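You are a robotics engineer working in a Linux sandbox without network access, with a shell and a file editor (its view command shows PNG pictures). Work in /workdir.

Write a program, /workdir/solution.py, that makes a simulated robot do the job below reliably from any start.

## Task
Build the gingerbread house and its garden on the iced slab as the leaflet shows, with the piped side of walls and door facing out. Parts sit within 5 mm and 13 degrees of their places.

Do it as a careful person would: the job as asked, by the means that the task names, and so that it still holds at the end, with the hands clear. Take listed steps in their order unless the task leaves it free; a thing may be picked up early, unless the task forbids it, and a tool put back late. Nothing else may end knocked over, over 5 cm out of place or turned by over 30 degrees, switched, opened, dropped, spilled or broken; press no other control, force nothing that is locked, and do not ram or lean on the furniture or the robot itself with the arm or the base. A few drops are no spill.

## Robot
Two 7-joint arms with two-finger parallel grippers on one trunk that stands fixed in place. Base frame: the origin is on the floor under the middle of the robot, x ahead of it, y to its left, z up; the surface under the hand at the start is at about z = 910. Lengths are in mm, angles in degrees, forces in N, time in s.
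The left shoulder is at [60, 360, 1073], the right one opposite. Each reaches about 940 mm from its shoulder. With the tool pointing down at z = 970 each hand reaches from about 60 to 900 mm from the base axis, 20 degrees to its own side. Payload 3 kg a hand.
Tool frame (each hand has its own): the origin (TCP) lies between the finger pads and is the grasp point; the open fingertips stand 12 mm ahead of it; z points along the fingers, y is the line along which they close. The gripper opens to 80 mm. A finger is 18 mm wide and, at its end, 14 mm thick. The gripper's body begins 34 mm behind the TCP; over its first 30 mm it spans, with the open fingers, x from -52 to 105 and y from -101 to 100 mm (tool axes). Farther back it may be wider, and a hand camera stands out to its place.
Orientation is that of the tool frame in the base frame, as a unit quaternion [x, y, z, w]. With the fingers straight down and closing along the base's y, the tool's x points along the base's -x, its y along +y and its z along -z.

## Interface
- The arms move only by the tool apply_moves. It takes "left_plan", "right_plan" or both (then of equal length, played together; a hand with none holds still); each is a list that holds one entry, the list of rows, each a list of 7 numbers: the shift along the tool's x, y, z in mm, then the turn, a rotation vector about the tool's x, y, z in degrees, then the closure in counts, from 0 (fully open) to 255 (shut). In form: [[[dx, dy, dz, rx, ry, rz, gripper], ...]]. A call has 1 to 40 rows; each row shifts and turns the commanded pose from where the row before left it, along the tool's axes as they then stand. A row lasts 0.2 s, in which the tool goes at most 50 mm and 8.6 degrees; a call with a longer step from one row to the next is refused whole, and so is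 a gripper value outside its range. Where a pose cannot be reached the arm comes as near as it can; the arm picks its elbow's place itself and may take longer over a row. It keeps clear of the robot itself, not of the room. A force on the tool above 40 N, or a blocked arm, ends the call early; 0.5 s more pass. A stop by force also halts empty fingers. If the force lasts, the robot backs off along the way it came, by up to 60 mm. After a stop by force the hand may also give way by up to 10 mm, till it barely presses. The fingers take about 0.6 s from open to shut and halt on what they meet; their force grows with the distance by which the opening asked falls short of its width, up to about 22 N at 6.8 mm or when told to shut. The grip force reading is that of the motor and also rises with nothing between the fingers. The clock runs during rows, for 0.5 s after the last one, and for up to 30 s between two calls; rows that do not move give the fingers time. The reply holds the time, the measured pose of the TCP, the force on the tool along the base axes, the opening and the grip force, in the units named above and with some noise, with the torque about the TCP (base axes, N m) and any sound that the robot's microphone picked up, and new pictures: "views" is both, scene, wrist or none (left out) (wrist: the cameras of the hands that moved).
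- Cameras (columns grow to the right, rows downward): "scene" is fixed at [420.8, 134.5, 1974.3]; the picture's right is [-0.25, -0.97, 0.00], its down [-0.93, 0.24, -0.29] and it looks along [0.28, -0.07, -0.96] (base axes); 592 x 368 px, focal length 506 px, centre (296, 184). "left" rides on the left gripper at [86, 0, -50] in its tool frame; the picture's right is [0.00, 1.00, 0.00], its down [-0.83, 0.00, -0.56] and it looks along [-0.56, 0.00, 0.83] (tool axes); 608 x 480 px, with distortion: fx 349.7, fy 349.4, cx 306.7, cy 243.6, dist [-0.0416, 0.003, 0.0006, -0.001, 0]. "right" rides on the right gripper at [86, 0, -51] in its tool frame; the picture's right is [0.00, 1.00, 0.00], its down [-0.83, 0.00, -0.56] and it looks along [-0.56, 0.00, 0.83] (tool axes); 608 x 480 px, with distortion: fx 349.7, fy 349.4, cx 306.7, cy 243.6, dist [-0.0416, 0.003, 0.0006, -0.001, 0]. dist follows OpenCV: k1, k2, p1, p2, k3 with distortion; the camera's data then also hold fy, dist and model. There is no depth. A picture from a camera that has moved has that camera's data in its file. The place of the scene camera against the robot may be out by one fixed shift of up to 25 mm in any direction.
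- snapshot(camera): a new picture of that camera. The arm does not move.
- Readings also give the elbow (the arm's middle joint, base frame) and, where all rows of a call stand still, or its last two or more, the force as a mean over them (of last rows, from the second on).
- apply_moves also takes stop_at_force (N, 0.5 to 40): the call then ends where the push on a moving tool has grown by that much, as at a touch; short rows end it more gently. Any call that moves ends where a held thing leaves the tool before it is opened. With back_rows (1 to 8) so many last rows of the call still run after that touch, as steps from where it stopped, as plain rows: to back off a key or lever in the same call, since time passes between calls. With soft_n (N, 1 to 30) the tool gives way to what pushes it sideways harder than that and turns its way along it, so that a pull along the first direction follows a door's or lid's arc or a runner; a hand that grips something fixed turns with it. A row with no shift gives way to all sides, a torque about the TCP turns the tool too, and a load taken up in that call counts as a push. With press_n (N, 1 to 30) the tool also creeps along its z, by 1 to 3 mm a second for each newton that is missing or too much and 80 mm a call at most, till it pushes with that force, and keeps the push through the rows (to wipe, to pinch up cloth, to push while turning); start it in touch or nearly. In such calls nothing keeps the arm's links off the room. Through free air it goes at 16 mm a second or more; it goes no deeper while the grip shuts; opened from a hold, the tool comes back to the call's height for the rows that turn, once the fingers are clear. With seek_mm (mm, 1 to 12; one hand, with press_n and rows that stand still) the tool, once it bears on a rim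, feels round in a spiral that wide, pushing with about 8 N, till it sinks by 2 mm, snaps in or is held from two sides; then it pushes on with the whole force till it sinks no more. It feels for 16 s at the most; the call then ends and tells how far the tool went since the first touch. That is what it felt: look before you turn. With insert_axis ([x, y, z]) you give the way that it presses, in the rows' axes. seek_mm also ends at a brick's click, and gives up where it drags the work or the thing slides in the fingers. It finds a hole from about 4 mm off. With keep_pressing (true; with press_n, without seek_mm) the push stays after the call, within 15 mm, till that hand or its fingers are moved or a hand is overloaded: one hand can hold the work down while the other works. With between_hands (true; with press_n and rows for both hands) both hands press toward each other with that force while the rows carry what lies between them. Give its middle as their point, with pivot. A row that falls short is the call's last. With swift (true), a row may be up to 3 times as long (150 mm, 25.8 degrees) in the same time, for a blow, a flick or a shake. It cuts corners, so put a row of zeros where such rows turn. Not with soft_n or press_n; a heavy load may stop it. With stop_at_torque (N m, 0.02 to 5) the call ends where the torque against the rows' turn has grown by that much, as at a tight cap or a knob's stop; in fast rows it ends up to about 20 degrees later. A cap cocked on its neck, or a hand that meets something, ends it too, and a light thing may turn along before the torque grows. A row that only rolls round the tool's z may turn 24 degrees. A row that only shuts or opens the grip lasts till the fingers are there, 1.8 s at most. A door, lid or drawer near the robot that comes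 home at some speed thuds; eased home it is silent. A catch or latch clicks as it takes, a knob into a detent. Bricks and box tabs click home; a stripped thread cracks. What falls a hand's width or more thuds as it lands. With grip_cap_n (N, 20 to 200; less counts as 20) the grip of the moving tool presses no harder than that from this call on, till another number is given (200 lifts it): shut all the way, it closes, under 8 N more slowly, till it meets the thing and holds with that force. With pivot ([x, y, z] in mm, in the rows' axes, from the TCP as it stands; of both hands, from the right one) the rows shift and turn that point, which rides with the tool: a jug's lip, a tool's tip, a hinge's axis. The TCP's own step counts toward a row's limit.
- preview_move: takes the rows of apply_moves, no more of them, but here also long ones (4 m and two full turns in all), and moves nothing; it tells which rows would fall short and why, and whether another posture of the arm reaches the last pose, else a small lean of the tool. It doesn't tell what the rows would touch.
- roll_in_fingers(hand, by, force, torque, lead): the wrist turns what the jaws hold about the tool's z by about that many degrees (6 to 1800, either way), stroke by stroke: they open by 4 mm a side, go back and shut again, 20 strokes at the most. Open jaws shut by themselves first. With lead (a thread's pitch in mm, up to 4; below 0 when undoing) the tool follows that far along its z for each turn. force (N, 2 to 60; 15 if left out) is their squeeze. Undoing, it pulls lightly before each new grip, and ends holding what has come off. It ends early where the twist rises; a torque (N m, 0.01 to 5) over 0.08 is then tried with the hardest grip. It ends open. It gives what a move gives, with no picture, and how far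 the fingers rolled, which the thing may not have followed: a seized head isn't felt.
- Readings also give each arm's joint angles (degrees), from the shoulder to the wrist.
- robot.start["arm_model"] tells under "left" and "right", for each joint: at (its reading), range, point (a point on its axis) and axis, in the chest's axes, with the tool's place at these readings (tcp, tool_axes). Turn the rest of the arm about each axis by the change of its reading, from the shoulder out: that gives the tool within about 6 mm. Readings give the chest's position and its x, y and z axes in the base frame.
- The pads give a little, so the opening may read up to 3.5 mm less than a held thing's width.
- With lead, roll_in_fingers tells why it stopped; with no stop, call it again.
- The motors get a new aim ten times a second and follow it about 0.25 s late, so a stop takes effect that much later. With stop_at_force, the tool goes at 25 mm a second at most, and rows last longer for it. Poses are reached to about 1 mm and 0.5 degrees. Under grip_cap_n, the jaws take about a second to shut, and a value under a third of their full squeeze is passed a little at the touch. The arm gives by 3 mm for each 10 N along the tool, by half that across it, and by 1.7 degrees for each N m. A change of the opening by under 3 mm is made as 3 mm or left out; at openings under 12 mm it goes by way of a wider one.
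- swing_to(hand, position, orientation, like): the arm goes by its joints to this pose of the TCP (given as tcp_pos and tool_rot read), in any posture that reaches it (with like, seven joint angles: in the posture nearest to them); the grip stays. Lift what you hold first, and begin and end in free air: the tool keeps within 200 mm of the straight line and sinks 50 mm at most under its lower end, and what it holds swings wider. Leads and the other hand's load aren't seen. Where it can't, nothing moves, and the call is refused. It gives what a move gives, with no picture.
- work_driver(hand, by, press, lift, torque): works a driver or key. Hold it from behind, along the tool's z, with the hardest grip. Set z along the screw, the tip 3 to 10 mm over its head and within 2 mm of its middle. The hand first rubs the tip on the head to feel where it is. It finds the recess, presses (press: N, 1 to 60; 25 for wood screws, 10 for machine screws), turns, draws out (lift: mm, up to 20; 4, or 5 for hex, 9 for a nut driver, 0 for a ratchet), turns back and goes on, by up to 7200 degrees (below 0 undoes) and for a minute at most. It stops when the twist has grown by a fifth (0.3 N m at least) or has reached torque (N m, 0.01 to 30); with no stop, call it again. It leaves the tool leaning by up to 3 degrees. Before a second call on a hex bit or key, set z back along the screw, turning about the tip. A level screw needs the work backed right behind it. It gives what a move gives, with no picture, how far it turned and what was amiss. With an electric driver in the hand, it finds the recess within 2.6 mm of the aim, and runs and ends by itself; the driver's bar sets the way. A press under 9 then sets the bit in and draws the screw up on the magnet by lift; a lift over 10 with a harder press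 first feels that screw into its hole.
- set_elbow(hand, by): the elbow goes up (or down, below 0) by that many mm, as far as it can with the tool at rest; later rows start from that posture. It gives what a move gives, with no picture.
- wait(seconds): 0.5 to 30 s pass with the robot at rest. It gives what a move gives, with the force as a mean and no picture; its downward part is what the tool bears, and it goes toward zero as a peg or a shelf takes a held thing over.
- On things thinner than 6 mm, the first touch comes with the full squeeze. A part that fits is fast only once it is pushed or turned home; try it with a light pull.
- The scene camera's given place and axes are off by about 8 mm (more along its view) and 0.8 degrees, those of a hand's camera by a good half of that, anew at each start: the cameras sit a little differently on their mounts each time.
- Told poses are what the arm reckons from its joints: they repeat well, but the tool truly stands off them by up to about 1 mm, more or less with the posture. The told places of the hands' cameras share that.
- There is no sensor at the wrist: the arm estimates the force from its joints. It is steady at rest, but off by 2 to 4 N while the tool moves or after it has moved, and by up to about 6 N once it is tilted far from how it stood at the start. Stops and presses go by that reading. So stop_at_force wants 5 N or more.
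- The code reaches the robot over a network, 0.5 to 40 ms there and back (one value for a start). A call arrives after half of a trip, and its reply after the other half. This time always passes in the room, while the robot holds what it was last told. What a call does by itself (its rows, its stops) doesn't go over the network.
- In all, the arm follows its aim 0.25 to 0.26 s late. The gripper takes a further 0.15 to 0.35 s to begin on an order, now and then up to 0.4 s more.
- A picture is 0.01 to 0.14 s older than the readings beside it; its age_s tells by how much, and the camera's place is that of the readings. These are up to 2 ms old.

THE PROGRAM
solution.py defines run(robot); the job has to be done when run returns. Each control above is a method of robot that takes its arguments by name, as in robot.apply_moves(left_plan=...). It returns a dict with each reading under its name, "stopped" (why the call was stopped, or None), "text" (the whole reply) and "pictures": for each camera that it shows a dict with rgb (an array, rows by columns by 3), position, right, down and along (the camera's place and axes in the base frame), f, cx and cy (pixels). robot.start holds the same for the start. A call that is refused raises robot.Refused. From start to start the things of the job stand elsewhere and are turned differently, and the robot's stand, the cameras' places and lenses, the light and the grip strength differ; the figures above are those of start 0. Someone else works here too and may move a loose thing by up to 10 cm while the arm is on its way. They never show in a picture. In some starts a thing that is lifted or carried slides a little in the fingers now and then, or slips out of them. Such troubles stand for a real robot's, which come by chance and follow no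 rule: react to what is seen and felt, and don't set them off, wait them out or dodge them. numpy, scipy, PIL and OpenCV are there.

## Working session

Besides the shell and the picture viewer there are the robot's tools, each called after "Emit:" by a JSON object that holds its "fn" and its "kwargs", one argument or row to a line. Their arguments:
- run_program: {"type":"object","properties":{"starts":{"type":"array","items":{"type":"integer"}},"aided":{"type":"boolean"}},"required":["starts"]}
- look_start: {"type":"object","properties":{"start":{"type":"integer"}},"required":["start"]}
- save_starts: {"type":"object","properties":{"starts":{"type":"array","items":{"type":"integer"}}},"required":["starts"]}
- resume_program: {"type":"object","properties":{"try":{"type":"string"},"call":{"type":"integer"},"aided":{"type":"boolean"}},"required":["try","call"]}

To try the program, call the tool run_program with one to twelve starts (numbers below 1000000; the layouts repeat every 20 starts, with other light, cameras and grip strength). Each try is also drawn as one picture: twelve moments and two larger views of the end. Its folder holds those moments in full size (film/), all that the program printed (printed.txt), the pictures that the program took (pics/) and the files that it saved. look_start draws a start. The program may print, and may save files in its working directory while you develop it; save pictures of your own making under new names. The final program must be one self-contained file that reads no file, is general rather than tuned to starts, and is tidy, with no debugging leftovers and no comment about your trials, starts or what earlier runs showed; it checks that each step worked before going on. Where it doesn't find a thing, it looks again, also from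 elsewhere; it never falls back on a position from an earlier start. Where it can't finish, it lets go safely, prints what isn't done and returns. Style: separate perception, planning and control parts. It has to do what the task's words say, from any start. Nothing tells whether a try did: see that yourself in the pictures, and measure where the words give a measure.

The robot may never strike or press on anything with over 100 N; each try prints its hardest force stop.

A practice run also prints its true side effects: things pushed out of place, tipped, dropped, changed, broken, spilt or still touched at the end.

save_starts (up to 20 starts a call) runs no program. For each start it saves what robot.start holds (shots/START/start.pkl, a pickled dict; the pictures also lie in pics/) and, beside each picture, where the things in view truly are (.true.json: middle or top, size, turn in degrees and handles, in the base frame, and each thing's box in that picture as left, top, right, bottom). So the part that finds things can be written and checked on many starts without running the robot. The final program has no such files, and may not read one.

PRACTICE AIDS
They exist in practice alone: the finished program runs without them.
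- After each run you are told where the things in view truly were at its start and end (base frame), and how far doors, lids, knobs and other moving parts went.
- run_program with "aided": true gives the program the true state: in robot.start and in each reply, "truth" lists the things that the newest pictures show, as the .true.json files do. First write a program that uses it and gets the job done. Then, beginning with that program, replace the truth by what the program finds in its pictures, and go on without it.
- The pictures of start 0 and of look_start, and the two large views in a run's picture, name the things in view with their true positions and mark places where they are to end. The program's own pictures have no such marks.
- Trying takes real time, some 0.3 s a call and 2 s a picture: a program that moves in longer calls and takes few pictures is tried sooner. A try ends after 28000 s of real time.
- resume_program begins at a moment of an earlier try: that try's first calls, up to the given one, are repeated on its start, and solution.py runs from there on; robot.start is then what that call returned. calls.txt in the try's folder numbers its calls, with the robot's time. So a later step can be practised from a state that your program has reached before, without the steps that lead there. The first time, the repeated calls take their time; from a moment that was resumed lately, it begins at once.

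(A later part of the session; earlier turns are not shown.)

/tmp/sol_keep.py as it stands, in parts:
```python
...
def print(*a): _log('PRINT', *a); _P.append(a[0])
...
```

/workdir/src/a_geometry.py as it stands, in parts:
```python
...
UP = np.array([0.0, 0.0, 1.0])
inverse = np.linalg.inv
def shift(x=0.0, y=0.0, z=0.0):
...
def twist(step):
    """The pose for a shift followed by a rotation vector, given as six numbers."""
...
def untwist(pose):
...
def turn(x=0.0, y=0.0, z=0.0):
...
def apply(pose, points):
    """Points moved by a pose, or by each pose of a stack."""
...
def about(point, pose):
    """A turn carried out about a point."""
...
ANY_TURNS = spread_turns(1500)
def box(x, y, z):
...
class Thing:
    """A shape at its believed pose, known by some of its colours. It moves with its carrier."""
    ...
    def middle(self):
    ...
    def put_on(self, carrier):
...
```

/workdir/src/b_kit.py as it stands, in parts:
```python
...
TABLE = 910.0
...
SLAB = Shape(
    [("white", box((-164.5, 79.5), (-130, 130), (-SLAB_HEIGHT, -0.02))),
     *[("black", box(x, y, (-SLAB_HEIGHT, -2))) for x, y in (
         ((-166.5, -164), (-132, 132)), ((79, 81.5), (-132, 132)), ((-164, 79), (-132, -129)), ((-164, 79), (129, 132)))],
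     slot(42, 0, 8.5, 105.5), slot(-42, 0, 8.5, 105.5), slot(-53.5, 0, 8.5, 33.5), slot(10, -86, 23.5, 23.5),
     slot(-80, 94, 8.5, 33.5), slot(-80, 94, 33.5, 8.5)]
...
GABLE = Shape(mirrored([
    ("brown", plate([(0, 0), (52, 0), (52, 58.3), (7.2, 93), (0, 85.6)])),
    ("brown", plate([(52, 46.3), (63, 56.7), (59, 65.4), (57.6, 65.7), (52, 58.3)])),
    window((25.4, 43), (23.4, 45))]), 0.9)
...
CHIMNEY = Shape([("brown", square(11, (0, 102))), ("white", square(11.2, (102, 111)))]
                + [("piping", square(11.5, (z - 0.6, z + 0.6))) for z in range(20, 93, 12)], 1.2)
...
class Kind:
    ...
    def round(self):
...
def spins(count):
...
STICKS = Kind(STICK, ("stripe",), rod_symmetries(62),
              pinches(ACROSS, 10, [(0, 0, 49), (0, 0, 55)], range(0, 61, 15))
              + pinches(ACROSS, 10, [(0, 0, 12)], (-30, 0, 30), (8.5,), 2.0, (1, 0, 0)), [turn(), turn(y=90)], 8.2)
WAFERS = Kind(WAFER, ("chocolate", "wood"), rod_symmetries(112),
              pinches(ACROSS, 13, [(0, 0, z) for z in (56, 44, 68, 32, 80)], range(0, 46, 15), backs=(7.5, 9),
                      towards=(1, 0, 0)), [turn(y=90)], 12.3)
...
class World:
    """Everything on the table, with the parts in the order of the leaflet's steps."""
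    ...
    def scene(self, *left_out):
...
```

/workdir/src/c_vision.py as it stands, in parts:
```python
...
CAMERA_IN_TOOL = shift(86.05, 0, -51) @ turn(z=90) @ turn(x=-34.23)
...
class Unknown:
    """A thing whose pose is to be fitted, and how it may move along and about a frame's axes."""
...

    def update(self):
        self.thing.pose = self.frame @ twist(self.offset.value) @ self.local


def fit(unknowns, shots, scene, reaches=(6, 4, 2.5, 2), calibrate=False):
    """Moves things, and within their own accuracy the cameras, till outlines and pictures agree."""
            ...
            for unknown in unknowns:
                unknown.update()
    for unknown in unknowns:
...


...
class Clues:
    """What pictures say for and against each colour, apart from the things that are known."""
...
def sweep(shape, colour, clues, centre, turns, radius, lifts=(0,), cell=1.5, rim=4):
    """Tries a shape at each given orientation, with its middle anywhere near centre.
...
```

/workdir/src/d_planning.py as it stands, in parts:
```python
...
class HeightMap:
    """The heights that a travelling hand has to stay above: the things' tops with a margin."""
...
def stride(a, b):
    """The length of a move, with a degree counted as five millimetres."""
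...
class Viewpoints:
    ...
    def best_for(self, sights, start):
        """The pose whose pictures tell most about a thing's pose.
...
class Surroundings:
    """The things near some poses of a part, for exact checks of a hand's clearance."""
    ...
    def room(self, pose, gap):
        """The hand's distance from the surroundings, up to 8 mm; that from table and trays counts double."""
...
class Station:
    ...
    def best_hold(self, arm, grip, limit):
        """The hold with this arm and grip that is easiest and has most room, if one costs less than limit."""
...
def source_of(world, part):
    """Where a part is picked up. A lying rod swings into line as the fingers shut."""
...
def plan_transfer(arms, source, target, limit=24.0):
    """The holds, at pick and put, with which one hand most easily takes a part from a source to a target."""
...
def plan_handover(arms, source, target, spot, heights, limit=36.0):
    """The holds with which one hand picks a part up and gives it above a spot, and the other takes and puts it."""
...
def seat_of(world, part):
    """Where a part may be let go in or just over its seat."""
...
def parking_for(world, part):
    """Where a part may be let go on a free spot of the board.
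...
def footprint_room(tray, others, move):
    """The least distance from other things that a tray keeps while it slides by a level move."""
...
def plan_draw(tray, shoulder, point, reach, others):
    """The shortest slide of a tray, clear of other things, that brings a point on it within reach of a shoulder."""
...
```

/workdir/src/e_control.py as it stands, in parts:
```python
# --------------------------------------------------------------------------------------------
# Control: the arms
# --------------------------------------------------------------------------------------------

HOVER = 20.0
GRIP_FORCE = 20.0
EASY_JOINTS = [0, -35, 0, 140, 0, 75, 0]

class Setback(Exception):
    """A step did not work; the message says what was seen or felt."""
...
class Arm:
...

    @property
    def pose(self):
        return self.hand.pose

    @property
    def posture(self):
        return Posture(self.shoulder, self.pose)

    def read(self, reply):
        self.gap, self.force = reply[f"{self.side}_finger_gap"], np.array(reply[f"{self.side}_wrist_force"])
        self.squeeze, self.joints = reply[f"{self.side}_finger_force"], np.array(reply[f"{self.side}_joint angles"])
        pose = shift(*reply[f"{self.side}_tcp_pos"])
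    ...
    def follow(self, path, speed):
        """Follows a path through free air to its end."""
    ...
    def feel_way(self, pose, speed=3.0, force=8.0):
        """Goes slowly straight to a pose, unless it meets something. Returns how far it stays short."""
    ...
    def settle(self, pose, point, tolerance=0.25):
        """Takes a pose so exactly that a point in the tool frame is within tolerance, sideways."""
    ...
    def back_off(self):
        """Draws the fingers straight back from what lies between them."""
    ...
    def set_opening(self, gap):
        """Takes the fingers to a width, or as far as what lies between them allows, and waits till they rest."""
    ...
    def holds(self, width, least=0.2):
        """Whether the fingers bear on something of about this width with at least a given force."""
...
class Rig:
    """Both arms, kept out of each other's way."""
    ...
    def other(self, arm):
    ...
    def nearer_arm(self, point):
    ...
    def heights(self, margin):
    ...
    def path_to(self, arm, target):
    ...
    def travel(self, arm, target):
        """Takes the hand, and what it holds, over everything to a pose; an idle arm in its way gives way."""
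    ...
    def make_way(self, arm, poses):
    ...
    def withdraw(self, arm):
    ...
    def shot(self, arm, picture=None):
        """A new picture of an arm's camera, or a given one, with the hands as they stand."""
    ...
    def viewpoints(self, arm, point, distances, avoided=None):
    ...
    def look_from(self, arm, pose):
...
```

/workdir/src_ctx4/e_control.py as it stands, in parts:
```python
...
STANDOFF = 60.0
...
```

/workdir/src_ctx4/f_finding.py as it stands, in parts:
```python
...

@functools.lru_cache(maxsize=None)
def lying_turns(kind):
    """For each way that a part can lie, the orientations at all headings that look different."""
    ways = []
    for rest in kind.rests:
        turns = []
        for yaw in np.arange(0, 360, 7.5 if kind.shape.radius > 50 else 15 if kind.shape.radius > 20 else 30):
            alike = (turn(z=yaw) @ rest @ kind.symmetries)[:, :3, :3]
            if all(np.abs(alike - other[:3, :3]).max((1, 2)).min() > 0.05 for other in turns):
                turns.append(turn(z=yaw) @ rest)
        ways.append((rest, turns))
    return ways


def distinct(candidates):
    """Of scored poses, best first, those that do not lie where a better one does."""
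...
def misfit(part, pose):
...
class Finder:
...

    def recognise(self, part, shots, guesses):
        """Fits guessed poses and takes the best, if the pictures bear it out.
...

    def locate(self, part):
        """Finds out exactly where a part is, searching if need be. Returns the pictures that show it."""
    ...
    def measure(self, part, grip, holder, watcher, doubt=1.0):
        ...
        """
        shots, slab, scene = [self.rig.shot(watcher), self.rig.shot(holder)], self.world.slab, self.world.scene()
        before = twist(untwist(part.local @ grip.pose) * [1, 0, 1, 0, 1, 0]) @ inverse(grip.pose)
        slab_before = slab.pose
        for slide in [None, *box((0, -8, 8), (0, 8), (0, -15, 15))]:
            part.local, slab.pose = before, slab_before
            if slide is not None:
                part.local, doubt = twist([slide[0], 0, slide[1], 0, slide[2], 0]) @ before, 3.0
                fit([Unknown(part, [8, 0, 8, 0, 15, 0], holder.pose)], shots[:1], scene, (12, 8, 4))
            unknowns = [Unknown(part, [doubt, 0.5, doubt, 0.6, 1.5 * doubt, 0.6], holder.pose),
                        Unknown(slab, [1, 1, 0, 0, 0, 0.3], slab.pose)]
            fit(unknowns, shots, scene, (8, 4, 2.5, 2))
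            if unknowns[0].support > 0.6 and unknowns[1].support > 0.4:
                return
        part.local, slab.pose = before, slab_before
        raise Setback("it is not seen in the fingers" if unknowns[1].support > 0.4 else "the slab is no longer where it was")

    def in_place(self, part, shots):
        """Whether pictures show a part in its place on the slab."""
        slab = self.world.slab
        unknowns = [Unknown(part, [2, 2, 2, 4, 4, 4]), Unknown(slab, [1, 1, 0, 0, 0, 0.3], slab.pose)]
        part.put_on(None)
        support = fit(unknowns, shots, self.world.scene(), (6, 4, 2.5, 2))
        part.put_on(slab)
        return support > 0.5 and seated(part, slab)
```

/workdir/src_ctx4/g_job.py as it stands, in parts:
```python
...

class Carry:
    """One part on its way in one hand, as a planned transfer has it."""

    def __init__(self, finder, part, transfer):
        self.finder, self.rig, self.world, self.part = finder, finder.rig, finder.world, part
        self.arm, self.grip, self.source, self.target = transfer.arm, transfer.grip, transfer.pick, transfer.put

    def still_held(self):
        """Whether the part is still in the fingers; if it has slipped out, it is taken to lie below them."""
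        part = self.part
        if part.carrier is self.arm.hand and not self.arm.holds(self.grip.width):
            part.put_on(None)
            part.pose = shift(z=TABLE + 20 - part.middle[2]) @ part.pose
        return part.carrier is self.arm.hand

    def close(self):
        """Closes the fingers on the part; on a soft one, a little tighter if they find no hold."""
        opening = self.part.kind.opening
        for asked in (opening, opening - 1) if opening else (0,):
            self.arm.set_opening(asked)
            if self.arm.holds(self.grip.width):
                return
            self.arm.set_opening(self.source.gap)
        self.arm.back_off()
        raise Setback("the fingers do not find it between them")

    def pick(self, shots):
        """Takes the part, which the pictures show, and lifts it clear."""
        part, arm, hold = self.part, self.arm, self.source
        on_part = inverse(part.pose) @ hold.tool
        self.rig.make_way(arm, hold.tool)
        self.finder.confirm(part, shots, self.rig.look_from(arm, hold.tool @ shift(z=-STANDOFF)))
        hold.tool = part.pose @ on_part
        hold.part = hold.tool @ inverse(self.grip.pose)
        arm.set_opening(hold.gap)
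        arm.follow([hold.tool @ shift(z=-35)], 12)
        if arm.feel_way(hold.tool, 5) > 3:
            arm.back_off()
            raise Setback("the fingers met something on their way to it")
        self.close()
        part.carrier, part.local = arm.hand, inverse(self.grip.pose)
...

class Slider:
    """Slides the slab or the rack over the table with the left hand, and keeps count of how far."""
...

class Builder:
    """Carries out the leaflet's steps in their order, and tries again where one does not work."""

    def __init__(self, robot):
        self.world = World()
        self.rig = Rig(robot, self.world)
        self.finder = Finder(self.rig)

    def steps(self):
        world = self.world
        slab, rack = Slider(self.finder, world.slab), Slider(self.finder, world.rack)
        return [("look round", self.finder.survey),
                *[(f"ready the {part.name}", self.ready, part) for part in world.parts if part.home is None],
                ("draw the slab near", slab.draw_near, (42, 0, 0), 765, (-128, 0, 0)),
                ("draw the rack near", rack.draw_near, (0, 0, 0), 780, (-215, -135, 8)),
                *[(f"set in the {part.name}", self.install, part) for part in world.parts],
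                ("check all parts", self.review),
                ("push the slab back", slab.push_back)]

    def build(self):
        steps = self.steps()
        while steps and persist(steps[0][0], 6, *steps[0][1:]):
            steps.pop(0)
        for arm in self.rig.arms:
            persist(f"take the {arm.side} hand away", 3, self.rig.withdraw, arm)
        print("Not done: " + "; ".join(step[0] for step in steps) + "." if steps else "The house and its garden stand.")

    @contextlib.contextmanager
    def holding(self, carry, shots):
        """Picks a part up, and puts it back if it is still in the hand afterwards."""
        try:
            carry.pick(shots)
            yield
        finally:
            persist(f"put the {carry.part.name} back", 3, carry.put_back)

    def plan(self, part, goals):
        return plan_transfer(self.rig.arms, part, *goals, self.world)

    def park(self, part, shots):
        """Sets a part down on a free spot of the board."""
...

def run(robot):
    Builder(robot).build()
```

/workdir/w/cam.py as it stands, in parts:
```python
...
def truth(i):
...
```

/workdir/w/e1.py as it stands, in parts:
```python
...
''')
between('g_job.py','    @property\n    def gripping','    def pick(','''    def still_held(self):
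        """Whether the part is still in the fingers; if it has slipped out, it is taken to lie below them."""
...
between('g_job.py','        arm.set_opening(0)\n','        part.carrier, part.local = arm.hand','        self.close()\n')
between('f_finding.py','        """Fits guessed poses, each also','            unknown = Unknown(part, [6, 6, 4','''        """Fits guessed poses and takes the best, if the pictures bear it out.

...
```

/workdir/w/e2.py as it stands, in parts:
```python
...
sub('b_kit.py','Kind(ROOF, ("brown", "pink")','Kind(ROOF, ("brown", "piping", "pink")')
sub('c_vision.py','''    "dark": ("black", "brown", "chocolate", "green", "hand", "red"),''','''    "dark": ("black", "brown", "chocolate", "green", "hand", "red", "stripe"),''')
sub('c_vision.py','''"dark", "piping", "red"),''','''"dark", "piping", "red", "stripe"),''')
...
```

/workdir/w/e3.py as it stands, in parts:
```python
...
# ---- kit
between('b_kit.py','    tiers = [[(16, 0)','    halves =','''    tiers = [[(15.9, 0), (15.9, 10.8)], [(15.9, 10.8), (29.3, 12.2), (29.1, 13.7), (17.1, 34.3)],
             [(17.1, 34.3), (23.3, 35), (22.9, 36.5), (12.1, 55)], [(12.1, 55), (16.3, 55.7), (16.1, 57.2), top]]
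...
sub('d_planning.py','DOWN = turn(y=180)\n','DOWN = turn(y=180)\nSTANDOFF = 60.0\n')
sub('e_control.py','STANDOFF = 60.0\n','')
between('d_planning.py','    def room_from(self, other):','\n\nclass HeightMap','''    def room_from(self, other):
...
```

View /workdir/start0/pics/000_scene.png

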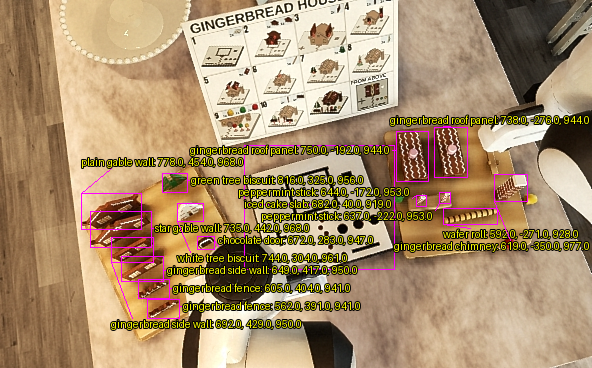

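```bash
cd /workdir/w; cat > e4.py <<'E'
from sub import *
sub('c_vision.py','''    def update(self):
        self.thing.pose''','''    @property
    def refuted(self):
        """Whether enough of the outline should be in view to tell that the thing is not there."""
        return self.matched < 0.5 * self.expected - 4

    @property
    def merit(self):
        return 2 * self.matched - self.expected

    def update(self):
        self.thing.pose''')

between('f_finding.py','    def recognise(self','    def locate(self','''    def tumbled(self, part, shots, centre):
        """The likeliest poses of a part near a centre, where it may lean on something in any way."""
        clues, colour, found = Clues(shots, self.world.scene(part)), part.colours[0], []
        turns = different_looking(ANY_TURNS, part.kind, 0.15)
        for _, pose in sweep(part.shape, colour, clues, centre, turns, 45, range(-20, 41, 10), cell=2.5)[:15]:
            nearby = [turn(*step) @ pose for step in box(*[(-8, 0, 8)] * 3)]
            found.append(sweep(part.shape, colour, clues, apply(pose, part.shape.middle), nearby, 9, range(-8, 9, 4))[0])
        return [pose for _, pose in sorted(found, key=lambda result: -result[0])[:8]]

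    def recognise(self, part, shots, guesses):
        """Fits guessed poses and takes the best. Returns how well the pictures bear it out.

        Each guess is also tried back to front, or for the wafer roll one band farther along.
        """
        results, flips = [], (0,) if part.kind.two_faced else (0, 180)
        for guess, flip, slide in itertools.product(guesses, flips, (0, -12, 12) if part.kind is WAFERS else (0,)):
            part.pose = guess @ about(part.shape.middle, turn(z=flip)) @ shift(z=slide)
            unknown = Unknown(part, [6, 6, 4, 4, 4, 8])
            fit([unknown], shots, self.world.scene(), (10, 6, 3, 2))
            results.append((unknown.merit, unknown.support, part.pose))
        _, support, part.pose = max(results, key=lambda result: result[0])
        return support

    def inspect(self, part):
        """Looks closely at the place where a part is thought to be. Returns the pictures, if it is there."""
        thought, point, arm = part.pose, part.middle, self.rig.nearer_arm(part.middle)
        shots = [self.rig.look_at(arm, point, 190, *side) for side in ((-40, 55), (40, 55))]
        support = self.recognise(part, shots, [thought]) if part.carrier else 0
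        if support > SURE:
            return shots
        shots.append(self.rig.look_at(arm, point, 190, 0, 85))
        lying = self.candidates(part, shots, [point], 50)
        guesses = [thought @ turn(y=lean) for lean in (0, -11, 11)] + [pose for _, pose in lying[:7]]
        support = self.recognise(part, shots, guesses)
        if support <= SURE and lying[0][0] > 0.5:
            guesses = self.tumbled(part, shots, apply(lying[0][1], part.shape.middle))
            support = self.recognise(part, shots, [part.pose, *guesses])
        if support > LIKELY:
            if np.linalg.norm(part.middle - point) > 15:
                part.put_on(None)
            return shots
        part.pose = thought
        return None

''')
sub('f_finding.py','''@functools.lru_cache(maxsize=None)
def lying_turns(kind):
    """For each way that a part can lie, the orientations at all headings that look different."""
    ways = []
    for rest in kind.rests:
        turns = []
        for yaw in np.arange(0, 360, 7.5 if kind.shape.radius > 50 else 15 if kind.shape.radius > 20 else 30):
            alike = (turn(z=yaw) @ rest @ kind.symmetries)[:, :3, :3]
            if all(np.abs(alike - other[:3, :3]).max((1, 2)).min() > 0.05 for other in turns):
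                turns.append(turn(z=yaw) @ rest)
        ways.append((rest, turns))
    return ways
''','''def different_looking(turns, kind, tolerance):
    """Those of the orientations in which a sort of part does not look as in an earlier one."""
    kept = np.zeros((0, 4, 4))
    for orientation in turns:
        if (np.abs(orientation @ kind.symmetries - kept[:, None]).max((2, 3)) > tolerance).all():
            kept = np.concatenate([kept, [orientation]])
    return kept


@functools.cache
def lying_turns(kind):
    """For each way that a part can lie, its orientations at all headings."""
    step = 7.5 if kind.shape.radius > 50 else 15 if kind.shape.radius > 20 else 30
    return [(rest, different_looking(spins(round(360 / step)) @ rest, kind, 0.05)) for rest in kind.rests]
''')
sub('f_finding.py','''# --------------------------------------------------------------------------------------------


def yaws(''','''# --------------------------------------------------------------------------------------------

LIKELY, SURE = 0.6, 0.75


def yaws(''')
between('f_finding.py','        shots, slab, scene = [self.rig.shot(watcher)',None,'''        shots, slab, scene = [self.rig.shot(watcher), self.rig.shot(holder)], self.world.slab, self.world.scene()
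        before = twist(untwist(part.local @ grip.pose) * [1, 0, 1, 0, 1, 0]) @ inverse(grip.pose)
        slab_before, results = slab.pose, []
        for slide in [None, *box((0, -8, 8), (0, 8), (0, -15, 15))]:
            part.local, slab.pose = before, slab_before
            if slide is not None:
                part.local, doubt = twist([slide[0], 0, slide[1], 0, slide[2], 0]) @ before, 3.0
                fit([Unknown(part, [8, 0, 8, 0, 15, 0], holder.pose)], shots[:1], scene, (12, 8, 4))
            held = Unknown(part, [doubt, 0.5, doubt, 0.6, 1.5 * doubt, 0.6], holder.pose)
            ground = Unknown(slab, [1, 1, 0, 0, 0, 0.3], slab.pose)
            support = fit([held, ground], shots, scene, (8, 4, 2.5, 2))
            results.append((held.merit + 10 * (slide is None), held, ground))
            if support > SURE:
                break
        _, held, ground = max(results, key=lambda result: result[0])
        if held.refuted or ground.refuted:
            part.local, slab.pose = before, slab_before
            raise Setback("it is not seen in the fingers" if held.refuted else "the slab is no longer where it was")
        held.update()
        ground.update()

    def in_place(self, part, shots):
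        """Whether pictures agree with a part sitting in its place on the slab."""
        slab = self.world.slab
        unknown = Unknown(part, [2, 2, 2, 4, 4, 4])
        part.put_on(None)
        fit([unknown, Unknown(slab, [1, 1, 0, 0, 0, 0.3], slab.pose)], shots, self.world.scene(), (6, 4, 2.5, 2))
        part.put_on(slab)
        return not unknown.refuted and seated(part, slab)
''')

between('g_job.py','class Carry:','class Slider:','''class Carry:
    """One part on its way as a plan's holds have it: in one hand, or passed on to the other."""

    def __init__(self, finder, part, plan):
        self.finder, self.rig, self.world, self.part = finder, finder.rig, finder.world, part
        self.source, *self.handover, self.target = plan
        self.arm, self.grip = self.source.arm, self.source.grip

    def measure(self, doubt=1.0):
        self.finder.measure(self.part, self.grip, self.arm, self.rig.other(self.arm), doubt)

    def still_held(self):
        """Whether the part is still in the fingers; if it has slipped out, it is taken to lie below them."""
        part = self.part
        if part.carrier is self.arm.hand and not self.arm.holds(self.grip.width):
            part.put_on(None)
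            part.pose = shift(z=TABLE + 25 - part.middle[2]) @ part.pose
        return part.carrier is self.arm.hand

    def close_on(self, hold):
        """Comes in along the fingers to a hold and closes them on the part."""
        part, arm = self.part, hold.arm
        arm.set_opening(hold.gap)
        arm.follow([hold.tool @ shift(z=-35)], 12)
        if arm.feel_way(hold.tool, 5) > 3:
            arm.back_off()
            raise Setback("the fingers met something on their way to it")
        arm.set_opening(part.opening)
        if not arm.holds(hold.grip.width, FIRM):
            self.abandon(hold)
        self.arm, self.grip = arm, hold.grip
        part.carrier, part.local = arm.hand, inverse(hold.grip.pose)

    def abandon(self, hold):
        """Gives up a grip that does not hold. A soft part is gripped a little tighter from then on."""
        self.part.opening = max(self.part.kind.opening - 1, 0)
        self.let_go(hold)
        raise Setback("the fingers find no hold on it")

    def pick(self, shots):
        """Takes the part, which the pictures show, and lifts it clear."""
        part, arm, hold = self.part, self.arm, self.source
        on_part = inverse(part.pose) @ hold.part
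        self.rig.make_way(arm, hold.tool)
        self.finder.confirm(part, shots, self.rig.look_from(arm, hold.tool @ shift(z=-STANDOFF)))
        hold.part = part.pose @ on_part
        self.close_on(hold)
        arm.follow([shift(z=HOVER) @ hold.tool], 5)
        if not arm.holds(hold.grip.width, FIRM):
            arm.feel_way(hold.tool, 4)
            self.abandon(hold)
        if self.handover:
            self.pass_on(*self.handover)

    def pass_on(self, give, take):
        """Hands the part over to the other hand; both arms then draw apart."""
        rig, part = self.rig, self.part
        rig.withdraw(take.arm)
        rig.travel(give.arm, give.tool)
        for distance, doubt in ((2 * STANDOFF, 3.0), (STANDOFF, 1.0)):
            take.part, aim = part.pose, part.pose @ take.grip.pose @ shift(z=-distance)
            if distance > STANDOFF:
                rig.travel(take.arm, aim)
                take.arm.set_opening(take.gap)
            take.arm.follow([aim], 12)
            self.measure(doubt)
        take.part = part.pose
        self.close_on(take)
        self.let_go(give)
        give.arm.back_off()
        rig.withdraw(give.arm)
        rig.withdraw(take.arm)

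    def let_go(self, hold):
        hold.arm.set_opening(hold.gap)
        if self.part.carrier is hold.arm.hand:
            self.part.put_on(None)
        hold.arm.back_off()

    def set_down(self, hold):
        """Lowers the part to a pose, or till it meets something, and lets go."""
        tool = hold.part @ inverse(self.part.local)
        self.rig.travel(self.arm, shift(z=HOVER) @ tool)
        self.arm.feel_way(tool, 4)
        self.let_go(hold)

    def put_back(self):
        """Sets the part down where it came from, or on a free spot if it has changed hands."""
        if self.still_held():
            self.set_down(self.source if self.arm is self.source.arm else
                          parking_for(self.world, self.part).best_hold(self.arm, self.grip, 1000) or self.target)


class Insertion(Carry):
    """A carry to a part's seat, guided by the holder's camera and the other hand's."""

    def __init__(self, finder, part, plan):
        super().__init__(finder, part, plan)
        self.watcher = self.rig.other(self.target.arm)
        self.goal = inverse(self.world.slab.pose) @ self.target.part

    def tool_for(self, offset):
        """The tool's pose that holds the part at an offset from its goal on the slab."""
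        return self.world.slab.pose @ shift(*offset) @ self.goal @ inverse(self.part.local)

    def post_watcher(self, hover):
        """Takes the other arm to where its camera best sees the part go in, and checks the slab from there."""
        rig, part = self.rig, self.part
        for _ in range(3):
            tools = [self.tool_for(stage) for stage in part.stages]
            sights = [(Thing(part.name, part.shape, part.colours, tool @ part.local),
                       [*self.world.scene(part), Thing("hand", self.arm.hand.shape, pose=tool)],
                       (tool @ CAMERA_IN_TOOL)[:3, 3]) for tool in tools]
            path = np.concatenate([rig.path_to(self.arm, self.tool_for(hover))[::-3], tools])
            views = rig.viewpoints(self.watcher, sights[-1][0].middle, (230, 280, 340), path)
            if self.finder.follow_slab([rig.look_from(self.watcher, views.best_for(sights, self.watcher.pose))]) < 10:
                return
        raise Setback("the slab does not stay in one place")

    def line_up(self, offset):
        """Brings the part exactly to an offset from its goal, as both cameras see it."""
        around = Surroundings(self.world, self.part, self.part.pose[None])
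        for tolerance in (2.5, 5, 8, 12):
            if around.room(self.tool_for((0, 0, 0)), self.target.gap) < -1:
                raise Setback("it has slid so far in the fingers that the hand has no room")
            tool = self.tool_for(offset)
            self.arm.settle(tool, self.part.local[:3, 3])
            self.measure()
            if stride(tool, self.tool_for(offset)) < tolerance:
                self.arm.settle(self.tool_for(offset), self.part.local[:3, 3])
                return
        raise Setback("it does not hold still in the fingers")

    def lower(self):
        """Takes the part over its seat and down into it, till it bears lightly on it."""
        part, arm = self.part, self.arm
        if not self.still_held():
            return
        hover = part.stages[0] + HOVER * UP
        self.post_watcher(hover)
        self.rig.travel(arm, self.tool_for(hover))
        self.measure(3.0)
        for stage, onward in itertools.pairwise([*part.stages, -UP]):
            self.line_up(stage)
            if arm.feel_way(self.tool_for(onward)) > 4:
                break
        self.measure()
        distance, angle = misfit(part, self.world.slab.pose @ self.goal)
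        if distance > 3 or angle > 6:
            arm.follow([shift(z=HOVER) @ arm.pose], 5)
            raise Setback(f"it stopped {distance:.0f} mm and {angle:.0f} degrees from its place")

    def set_in(self):
        part = self.part
        lowered = persist(f"lowering the {part.name}", 2, self.lower)
        if not self.still_held():
            raise Setback("it slipped out of the fingers")
        if not lowered:
            raise Setback("it does not go in as it is held")
        self.let_go(self.target)
        part.pose = self.world.slab.pose @ part.seat
        if not self.finder.in_place(part, [self.rig.shot(self.watcher), self.rig.look_from(self.arm, self.arm.pose)]):
            raise Setback("it is not seen in its place after it was let go")


''')
sub('e_control.py','GRIP_FORCE = 20.0\n','GRIP_FORCE, FIRM = 20.0, 0.5\n')
between('g_job.py','class Builder:','def run(robot)','''class Builder:
    """Carries out the leaflet's steps in their order, and tries again where one does not work."""

    def __init__(self, robot):
        self.world = world = World()
        self.rig = Rig(robot, world)
        self.finder = Finder(self.rig)
        self.slab, self.rack = Slider(self.finder, world.slab), Slider(self.finder, world.rack)
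        self.mishap = False

    def steps(self):
        parts = self.world.parts
        return [("look round", self.finder.survey),
                *[(f"ready the {part.name}", self.ready, part) for part in parts if part.home is None],
                ("draw the slab near", self.slab.draw_near, (42, 0, 0), 765, (-128, 0, 0)),
                ("draw the rack near", self.rack.draw_near, (0, 0, 0), 780, (-215, -135, 8)),
                *[(f"set in the {part.name}", self.add, part) for part in parts],
                ("push the slab back", self.slab.push_back),
                ("check all parts", self.review, parts)]

    def build(self):
        steps = self.steps()
        while steps and persist(steps[0][0], 6, *steps[0][1:]):
            steps.pop(0)
        for arm in self.rig.arms:
            persist(f"take the {arm.side} hand away", 3, self.rig.withdraw, arm)
        print("Not done: " + "; ".join(step[0] for step in steps) + "." if steps else "The house and its garden stand.")

    @contextlib.contextmanager
    def holding(self, carry, shots):
        """Picks a part up, and puts it back if it is still in the hand afterwards."""
        try:
            carry.pick(shots)
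            yield
        finally:
            persist(f"put the {carry.part.name} back", 3, carry.put_back)

    def plan(self, part, target):
        """The holds that take a part to a target: with one hand if that is possible, else with both."""
        source, spot = source_of(self.world, part), apply(self.world.slab.pose, (-120, 0, 100))
        return (plan_transfer(self.rig.arms, source, target)
                or plan_handover(self.rig.arms, source, target, spot, self.rig.heights(22)))

    def park(self, part, shots):
        """Sets a part down on a free spot of the board."""
        plan = self.plan(part, parking_for(self.world, part))
        if not plan:
            raise Setback("no hand can take it as it lies")
        carry = Carry(self.finder, part, plan)
        with self.holding(carry, shots):
            carry.set_down(carry.target)

    def ready(self, part):
        """Sees to it that a loose part is out of the slab's way and, if it is a gumdrop, on its foot."""
        for _ in range(3):
            shots = self.finder.locate(part)
            corners = apply(inverse(self.world.slab.pose) @ part.pose, part.shape.corners)[:, :2]
            in_the_way = ((corners > (-330, -170)) & (corners < (120, 170))).all(1).any()
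            if not in_the_way and (part.kind is WAFERS or part.pose[2, 2] > 0.9):
                return
            self.park(part, shots)
        raise Setback("it does not come to rest as wanted")

    def add(self, part):
        """Sets in the next part. After a mishap with it, those that stood already are checked first."""
        earlier = self.world.parts[:self.world.parts.index(part)]
        if self.mishap and earlier:
            self.finder.locate(part)
            self.review(earlier)
        self.mishap = True
        self.install(part)
        self.mishap = False

    def install(self, part):
        """Brings a part to its seat from wherever it is, by way of the board if nothing else will do."""
        slab = self.world.slab
        for _ in range(3):
            shots = self.finder.locate(part)
            if seated(part, slab):
                part.put_on(slab)
                return
            plan = self.plan(part, seat_of(self.world, part))
            if plan:
                insertion = Insertion(self.finder, part, plan)
                with self.holding(insertion, shots):
                    insertion.set_in()
                return
            self.park(part, shots)
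        raise Setback("no hand can take it to its place")

    def review(self, parts):
        """Looks at the work from all round, and sets in again those of some parts that are out of place."""
        slab = self.world.slab
        shots = [self.rig.look_at(arm, slab.middle + 20 * UP, 280, *side)
                 for arm in self.rig.arms for side in ((-50, 50), (0, 45), (50, 50))]
        self.finder.follow_slab(shots)
        for part in [part for part in parts if not (part.known and self.finder.in_place(part, shots))]:
            self.install(part)


''')
E
python e4.py; cat lib.py | head -40; cat fake.py | head -60
```

```text
import glob,pickle,json,time,sys
src=''.join(open(f).read() for f in sorted(glob.glob('/workdir/src/[a-y]_*.py')))
import types
S=types.ModuleType('S');sys.modules['S']=S;exec(compile(src,'S','exec'),S.__dict__)
globals().update({k:v for k,v in S.__dict__.items() if not k.startswith('__')})
np.set_printoptions(precision=2,suppress=True,linewidth=170)
def load(pat): return [pickle.load(open(f,'rb')) for f in sorted(glob.glob(pat))]
def mkshot(p,cam,gap=80):
    s=Shot(p,cam);s.hands=[Thing('hand',hand_shape(round(p.get('gap',gap))),pose=s.told@inverse(CAMERA_IN_TOOL))];return s
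def draw(shot,unknowns,scale=2,crop=None,rot=True):
    im=cv2.resize(np.uint8(shot.rgb[:,:,::-1]),None,fx=scale,fy=scale,interpolation=cv2.INTER_CUBIC)
    for u in unknowns:
        for m in u.matches:
            if m.shot is not shot: continue
            for p,r in zip(shot.project(apply(u.thing.pose,m.local)),m.residuals()):
                cv2.circle(im,tuple(np.int32((p+.5)*scale-.5+.5)),1,(0,255,0) if abs(r)<.6 else (255,255,0) if abs(r)<1.2 else (255,0,255),-1)
    if crop is not None:
        c=np.int32(shot.project(crop[0])*scale);h=crop[1];im=cv2.copyMakeBorder(im,h,h,h,h,0);c=np.clip(c,0,[im.shape[1]-2*h,im.shape[0]-2*h]);im=im[c[1]:c[1]+2*h,c[0]:c[0]+2*h]
    return cv2.rotate(im,cv2.ROTATE_180) if rot else im
def tile(ims,cols,out):
    ims=list(ims)
    while len(ims)%cols: ims.append(np.zeros_like(ims[0]))
    cv2.imwrite(out,np.vstack([np.hstack(ims[i:i+cols]) for i in range(0,len(ims),cols)]))
"kinematic stand-in that returns the start pictures; only to shake out errors"
import sys,pickle,numpy as np,os
sys.path.insert(0,'/workdir');os.makedirs('/tmp/fk',exist_ok=True);os.chdir('/tmp/fk')
import solution as S
from scipy.spatial.transform import Rotation as R
class F:
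    class Refused(Exception): pass
    def __init__(s,i):
        s.start=pickle.load(open(f'/workdir/shots/{i}/start.pkl','rb'));s.st=dict(s.start);s.P={}
        for n in('left','right'):
            p=S.shift(*s.st[n+'_tcp_pos']);p[:3,:3]=R.from_quat(s.st[n+'_tool_rot']).as_matrix();s.P[n]=p
    def apply_moves(s,**k):
        for n in('left','right'):
            for r in k.get(n+'_plan',[[]])[0]:
                assert np.linalg.norm(r[:3])<=50 and np.linalg.norm(r[3:6])<=8.6,r
                s.P[n]=s.P[n]@S.twist(np.array(r[:6]));s.st[n+'_finger_gap']=80*(1-r[6]/255)
            s.st[n+'_tcp_pos']=s.P[n][:3,3];s.st[n+'_tool_rot']=R.from_matrix(s.P[n][:3,:3]).as_quat()
            if n+'_plan' in k: print('   move',n,len(k[n+'_plan'][0]),s.P[n][:3,3].round(),s.P[n][:3,2])
        s.st['text']='';return s.st
    def snapshot(s,camera): return s.start
S.EdgeMatch.matched=property(lambda s:s.expected)
S.run(F(int(sys.argv[1])))
```

```bash
cd /workdir/w; cat > e5.py <<'E'
from sub import *
between('f_finding.py','    def recognise(self','    def inspect(self','''    def tried(self, part, shots, guess):
        part.pose = guess
        unknown = Unknown(part, [6, 6, 4, 4, 4, 8])
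        fit([unknown], shots, self.world.scene(), (10, 6, 3, 2))
        return unknown

    def recognise(self, part, shots, guesses):
        """Fits guessed poses, and those that look much like the best two. Returns the support of the one it takes."""
        fits = sorted((self.tried(part, shots, guess) for guess in guesses), key=lambda unknown: -unknown.merit)
        fits += [self.tried(part, shots, unknown.pose @ move) for unknown in fits[:2] for move in confusions(part.kind)]
        best = max(fits, key=lambda unknown: unknown.merit)
        part.pose = best.pose
        return best.support

''')
sub('c_vision.py','''    def update(self):
        self.thing.pose = self.frame @ twist(self.offset.value) @ self.local
''','''    @property
    def pose(self):
        return self.frame @ twist(self.offset.value) @ self.local
''')
sub('c_vision.py','unknown.update()','unknown.thing.pose = unknown.pose')
sub('f_finding.py','''        held.update()
        ground.update()
''','''        part.pose, slab.pose = held.pose, ground.pose
''')
sub('f_finding.py','''        if (np.abs(orientation @ kind.symmetries - kept[:, None]).max((2, 3)) > tolerance).all():''',
'''        if (np.abs(orientation @ kind.symmetries - kept[:, None])[..., :3].max((2, 3)) > tolerance).all():''')
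sub('f_finding.py','''def distinct(candidates):''','''def confusions(kind):
    """The moves after which a sort of part looks much the same: turned over, or one band farther along."""
    if kind in (STICKS, WAFERS):
        return [shift(z=-11), shift(z=11)]
    flips = different_looking([turn(), turn(x=180), turn(y=180), turn(z=180)], kind, 0.05)[1:]
    return [about(kind.shape.middle, flip) for flip in flips]


def distinct(candidates):''')
sub('b_kit.py','''
    @property
    def two_faced(self):
        """Whether it looks alike from opposite sides, however it lies."""
        return len(self.symmetries) in (2, 48)
''','')
between('g_job.py','''        for distance, doubt in ((2 * STANDOFF''','''        self.close_on(take)''','''        rig.travel(take.arm, take.tool @ shift(z=-2 * STANDOFF))
        take.arm.set_opening(take.gap)
        self.measure(3.0)
        take.arm.follow([part.pose @ take.grip.pose @ shift(z=-STANDOFF)], 12)
        self.measure()
        take.part = part.pose
''')
sub('g_job.py','''                ("push the slab back", self.slab.push_back),
                ("check all parts", self.review, parts)]''','''                ("check all parts", self.review, parts),
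                ("push the slab back", self.slab.push_back)]''')
E
python e5.py
cat > t14.py <<'E'
"offline planning over layouts"
from lib import *
from cam import start,truth
class A: pass
def world_true(i):
    w=World();T={t['name']:t for t in truth(i)}
    def P(n,sh): t=T[n];return shift(*t['centre'])@turn(z=t['yaw']+90)@shift(*-sh.middle)
    w.slab.pose=P('iced cake slab',SLAB);w.backdrop.pose=w.slab.pose
    w.rack.pose=P('plain gable wall',GABLE);w.board.pose=P('gingerbread chimney',CHIMNEY)
    for p in w.parts:
        if p.home is not None: p.carrier,p.local=p.tray,p.home
    t=T['wafer roll'];w.parts[8].pose=shift(*t['centre'])@turn(z=t['yaw']+90)@turn(y=90)@shift(z=-56)
    for k,p in enumerate(w.parts[11:14]): p.carrier=w.board;p.local=shift(-70,30+55*k)
    arms=[]
    for s in('left','right'):
        a=A();a.side=s;st=start(i);a.shoulder=np.add(st["chest position"],st["arm_model"][s]["point"][0]);arms.append(a)
    return w,arms
def show(pl): return 'NONE' if pl is None else pl[0].arm.side[0]+('H' if len(pl)>2 else '')+f'{pl[0].grip.cost+pl[0].cost+pl[-1].cost:.1f}'
def plan(w,arms,p,target):
    src=source_of(w,p)
    return plan_transfer(arms,src,target) or plan_handover(arms,src,target,apply(w.slab.pose,(-120,0,100)),HeightMap(w.scene()+[w.backdrop],22,TABLE+50))
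def drawn(w,arms,o):
    for tray,pt,reach in((w.slab,(42,0,0),765),(w.rack,(0,0,0),780)):
        oth=[x for x in w.scene(tray) if x.carrier is not tray]
        m=plan_draw(tray,arms[0].shoulder,pt,reach,oth);o.append(f'{m[:2]} r{footprint_room(tray,oth,m):.0f}');tray.pose=shift(*m)@tray.pose
if __name__=='__main__':
  for i in map(int,sys.argv[1:]):
    w,arms=world_true(i);t=time.time();o=[]
    wf=w.parts[8]
    c=apply(inverse(w.slab.pose)@wf.pose,wf.shape.corners)[:,:2]
    if ((c>[-330,-170])&(c<[120,170])).all(1).any():
        tr=plan(w,arms,wf,parking_for(w,wf));o.append('park '+show(tr))
        if tr: wf.pose=tr[-1].part
    drawn(w,arms,o)
    for p in w.parts:
        tr=plan(w,arms,p,seat_of(w,p));o.append(show(tr));p.carrier=w.slab;p.local=p.seat
    print(i,*o,f'{time.time()-t:.0f}s',flush=True)
E
export OMP_NUM_THREADS=1; (timeout 500 python t14.py 0 1 2 3 4 5 6 7 8 9 > o1.txt 2>&1 &) ; timeout 500 python t14.py 10 11 12 13 14 15 16 17 18 19 > o2.txt 2>&1; sleep 10; cat o1.txt o2.txt
```

```text
0 [-8.  8.] r16 [0. 0.] r20 l1.6 l0.0 l0.0 l0.0 r0.0 l4.2 r1.8 r5.1 r9.2 l0.2 l1.2 r11.8 r10.9 r6.3 l0.5 l1.0 r0.9 r0.2 16s
1 park r8.6 [-80.  16.] r21 [0. 0.] r22 l1.6 l0.5 l0.0 l0.9 r0.0 l4.8 r1.6 r1.6 r7.8 l0.0 l1.2 r11.8 r10.9 r6.3 l1.4 l1.0 r0.2 r0.0 17s
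2 park r9.1 [-96.  24.] r28 [-24.   0.] r27 l3.1 l0.4 l0.0 l0.9 r0.0 l4.5 r1.7 r1.6 r7.8 l1.7 l1.2 r11.8 r10.9 r6.3 l1.3 l1.0 r0.2 r0.0 18s
3 [-56.   8.] r18 [0. 0.] r18 l1.8 l0.1 l0.0 l0.6 r0.0 l4.3 r1.7 r3.6 NONE l0.0 l1.2 r11.8 r10.9 r6.3 l0.9 l1.0 r0.5 r0.0 20s
4 [-64.  16.] r15 [0. 0.] r46 l1.1 l0.0 l0.0 l0.1 r0.0 l4.4 r1.6 r4.8 r8.5 l0.0 l1.2 r11.8 r10.9 r6.3 l0.6 l1.0 r0.8 r0.1 17s
5 [-8.  0.] r30 [0. 0.] r30 l1.4 l0.0 l0.0 l0.0 r0.0 l4.4 r1.8 r5.4 r9.0 l2.8 l1.2 r11.9 r10.9 r6.3 l0.5 l1.0 r1.0 r0.3 16s
6 park r13.9 [-80.  16.] r26 [-32.   0.] r34 l2.0 l0.0 l0.0 l0.0 r0.0 l4.4 r1.8 r5.5 r8.9 l0.9 l1.2 r11.9 r10.9 r6.3 l0.4 l1.0 r1.0 r0.3 19s
7 [-16.   0.] r35 [0. 0.] r52 l1.0 l0.0 l0.0 l0.1 r0.0 l4.4 r1.7 r5.3 r8.9 l0.6 l1.2 r11.8 r10.9 r6.3 l0.5 l1.0 r0.9 r0.2 17s
8 park r9.6 [-32.   0.] r28 [0. 0.] r27 l1.1 l0.0 l0.0 l0.0 r0.0 l4.3 r1.8 r5.5 r9.3 l0.3 l1.2 r11.9 r10.9 r6.3 l0.4 l1.0 r1.0 r0.3 20s
9 [-24.   8.] r26 [0. 0.] r41 l0.9 l0.0 l0.0 l0.1 r0.0 l4.4 r1.6 r5.4 r8.8 l0.0 l1.2 r11.8 r10.9 r6.3 l0.5 l1.0 r0.9 r0.2 15s
10 [-128.    0.] r19 [0. 0.] r24 l1.9 l0.0 l0.0 l0.2 r0.0 l4.3 r1.7 r4.4 r8.3 l1.1 l1.2 r11.8 r10.9 r6.3 l0.6 l1.0 r0.8 r0.1 17s
11 park r8.7 [0. 0.] r32 [0. 0.] r64 l0.5 l0.0 l0.0 l0.0 r0.7 l5.4 r2.8 l3.2 l9.8 l0.5 l1.2 r12.7 r11.5 r6.6 l0.2 l1.0 l1.0 r1.1 19s
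12 [-104.   24.] r20 [-8.  0.] r49 l1.8 l0.0 l0.0 l0.4 r0.0 l4.4 r1.7 r3.5 r7.5 l0.7 l1.2 r11.8 r10.9 r6.3 l0.8 l1.0 r0.6 r0.0 15s
13 [-48.   8.] r11 [0. 0.] r12 l1.5 l0.0 l0.0 l0.0 r0.4 l4.4 r2.8 l7.5 r15.8 l0.5 l1.2 r12.4 r11.2 r6.3 l0.2 l1.0 r1.5 r0.8 15s
14 [-56.  16.] r21 [0. 0.] r33 l1.1 l0.0 l0.0 l0.1 r0.0 l4.4 r1.7 r5.6 r8.7 l0.0 l1.2 r11.8 r10.9 r6.3 l0.4 l1.0 r1.0 r0.3 17s
15 park r9.3 [-136.   16.] r17 [0. 0.] r17 l2.0 l0.1 l0.0 l0.5 r0.0 l4.3 r1.7 r3.3 r7.8 l1.1 l1.2 r11.8 r10.9 r6.3 l0.9 l1.0 r0.5 r0.0 18s
16 [-96.   8.] r22 [-24.   0.] r22 l2.3 l0.0 l0.0 l0.0 r0.2 l4.3 r2.0 l7.8 r13.1 l1.2 l1.2 r12.2 r10.9 r6.3 l0.2 l1.0 r1.3 r0.6 19s
17 [-32.   0.] r24 [0. 0.] r50 l0.9 l0.0 l0.0 l0.1 r0.0 l5.1 r1.6 r4.9 r8.5 l0.0 l1.2 r11.8 r10.9 r6.3 l0.6 l1.0 r0.8 r0.1 17s
18 [-16.   0.] r26 [0. 0.] r27 l0.6 l0.0 l0.0 l0.0 r0.2 l5.0 r2.1 l4.1 l9.7 l0.0 l1.2 r12.3 r11.0 r6.3 l0.2 l1.0 l1.3 r0.7 19s
19 [-48.   8.] r16 [0. 0.] r17 l2.3 l0.5 l0.1 l1.0 r0.0 l4.7 r1.7 r1.6 r7.5 l1.2 l1.2 r11.8 r11.0 r6.3 l1.5 l1.0 r0.2 r0.0 16s
```

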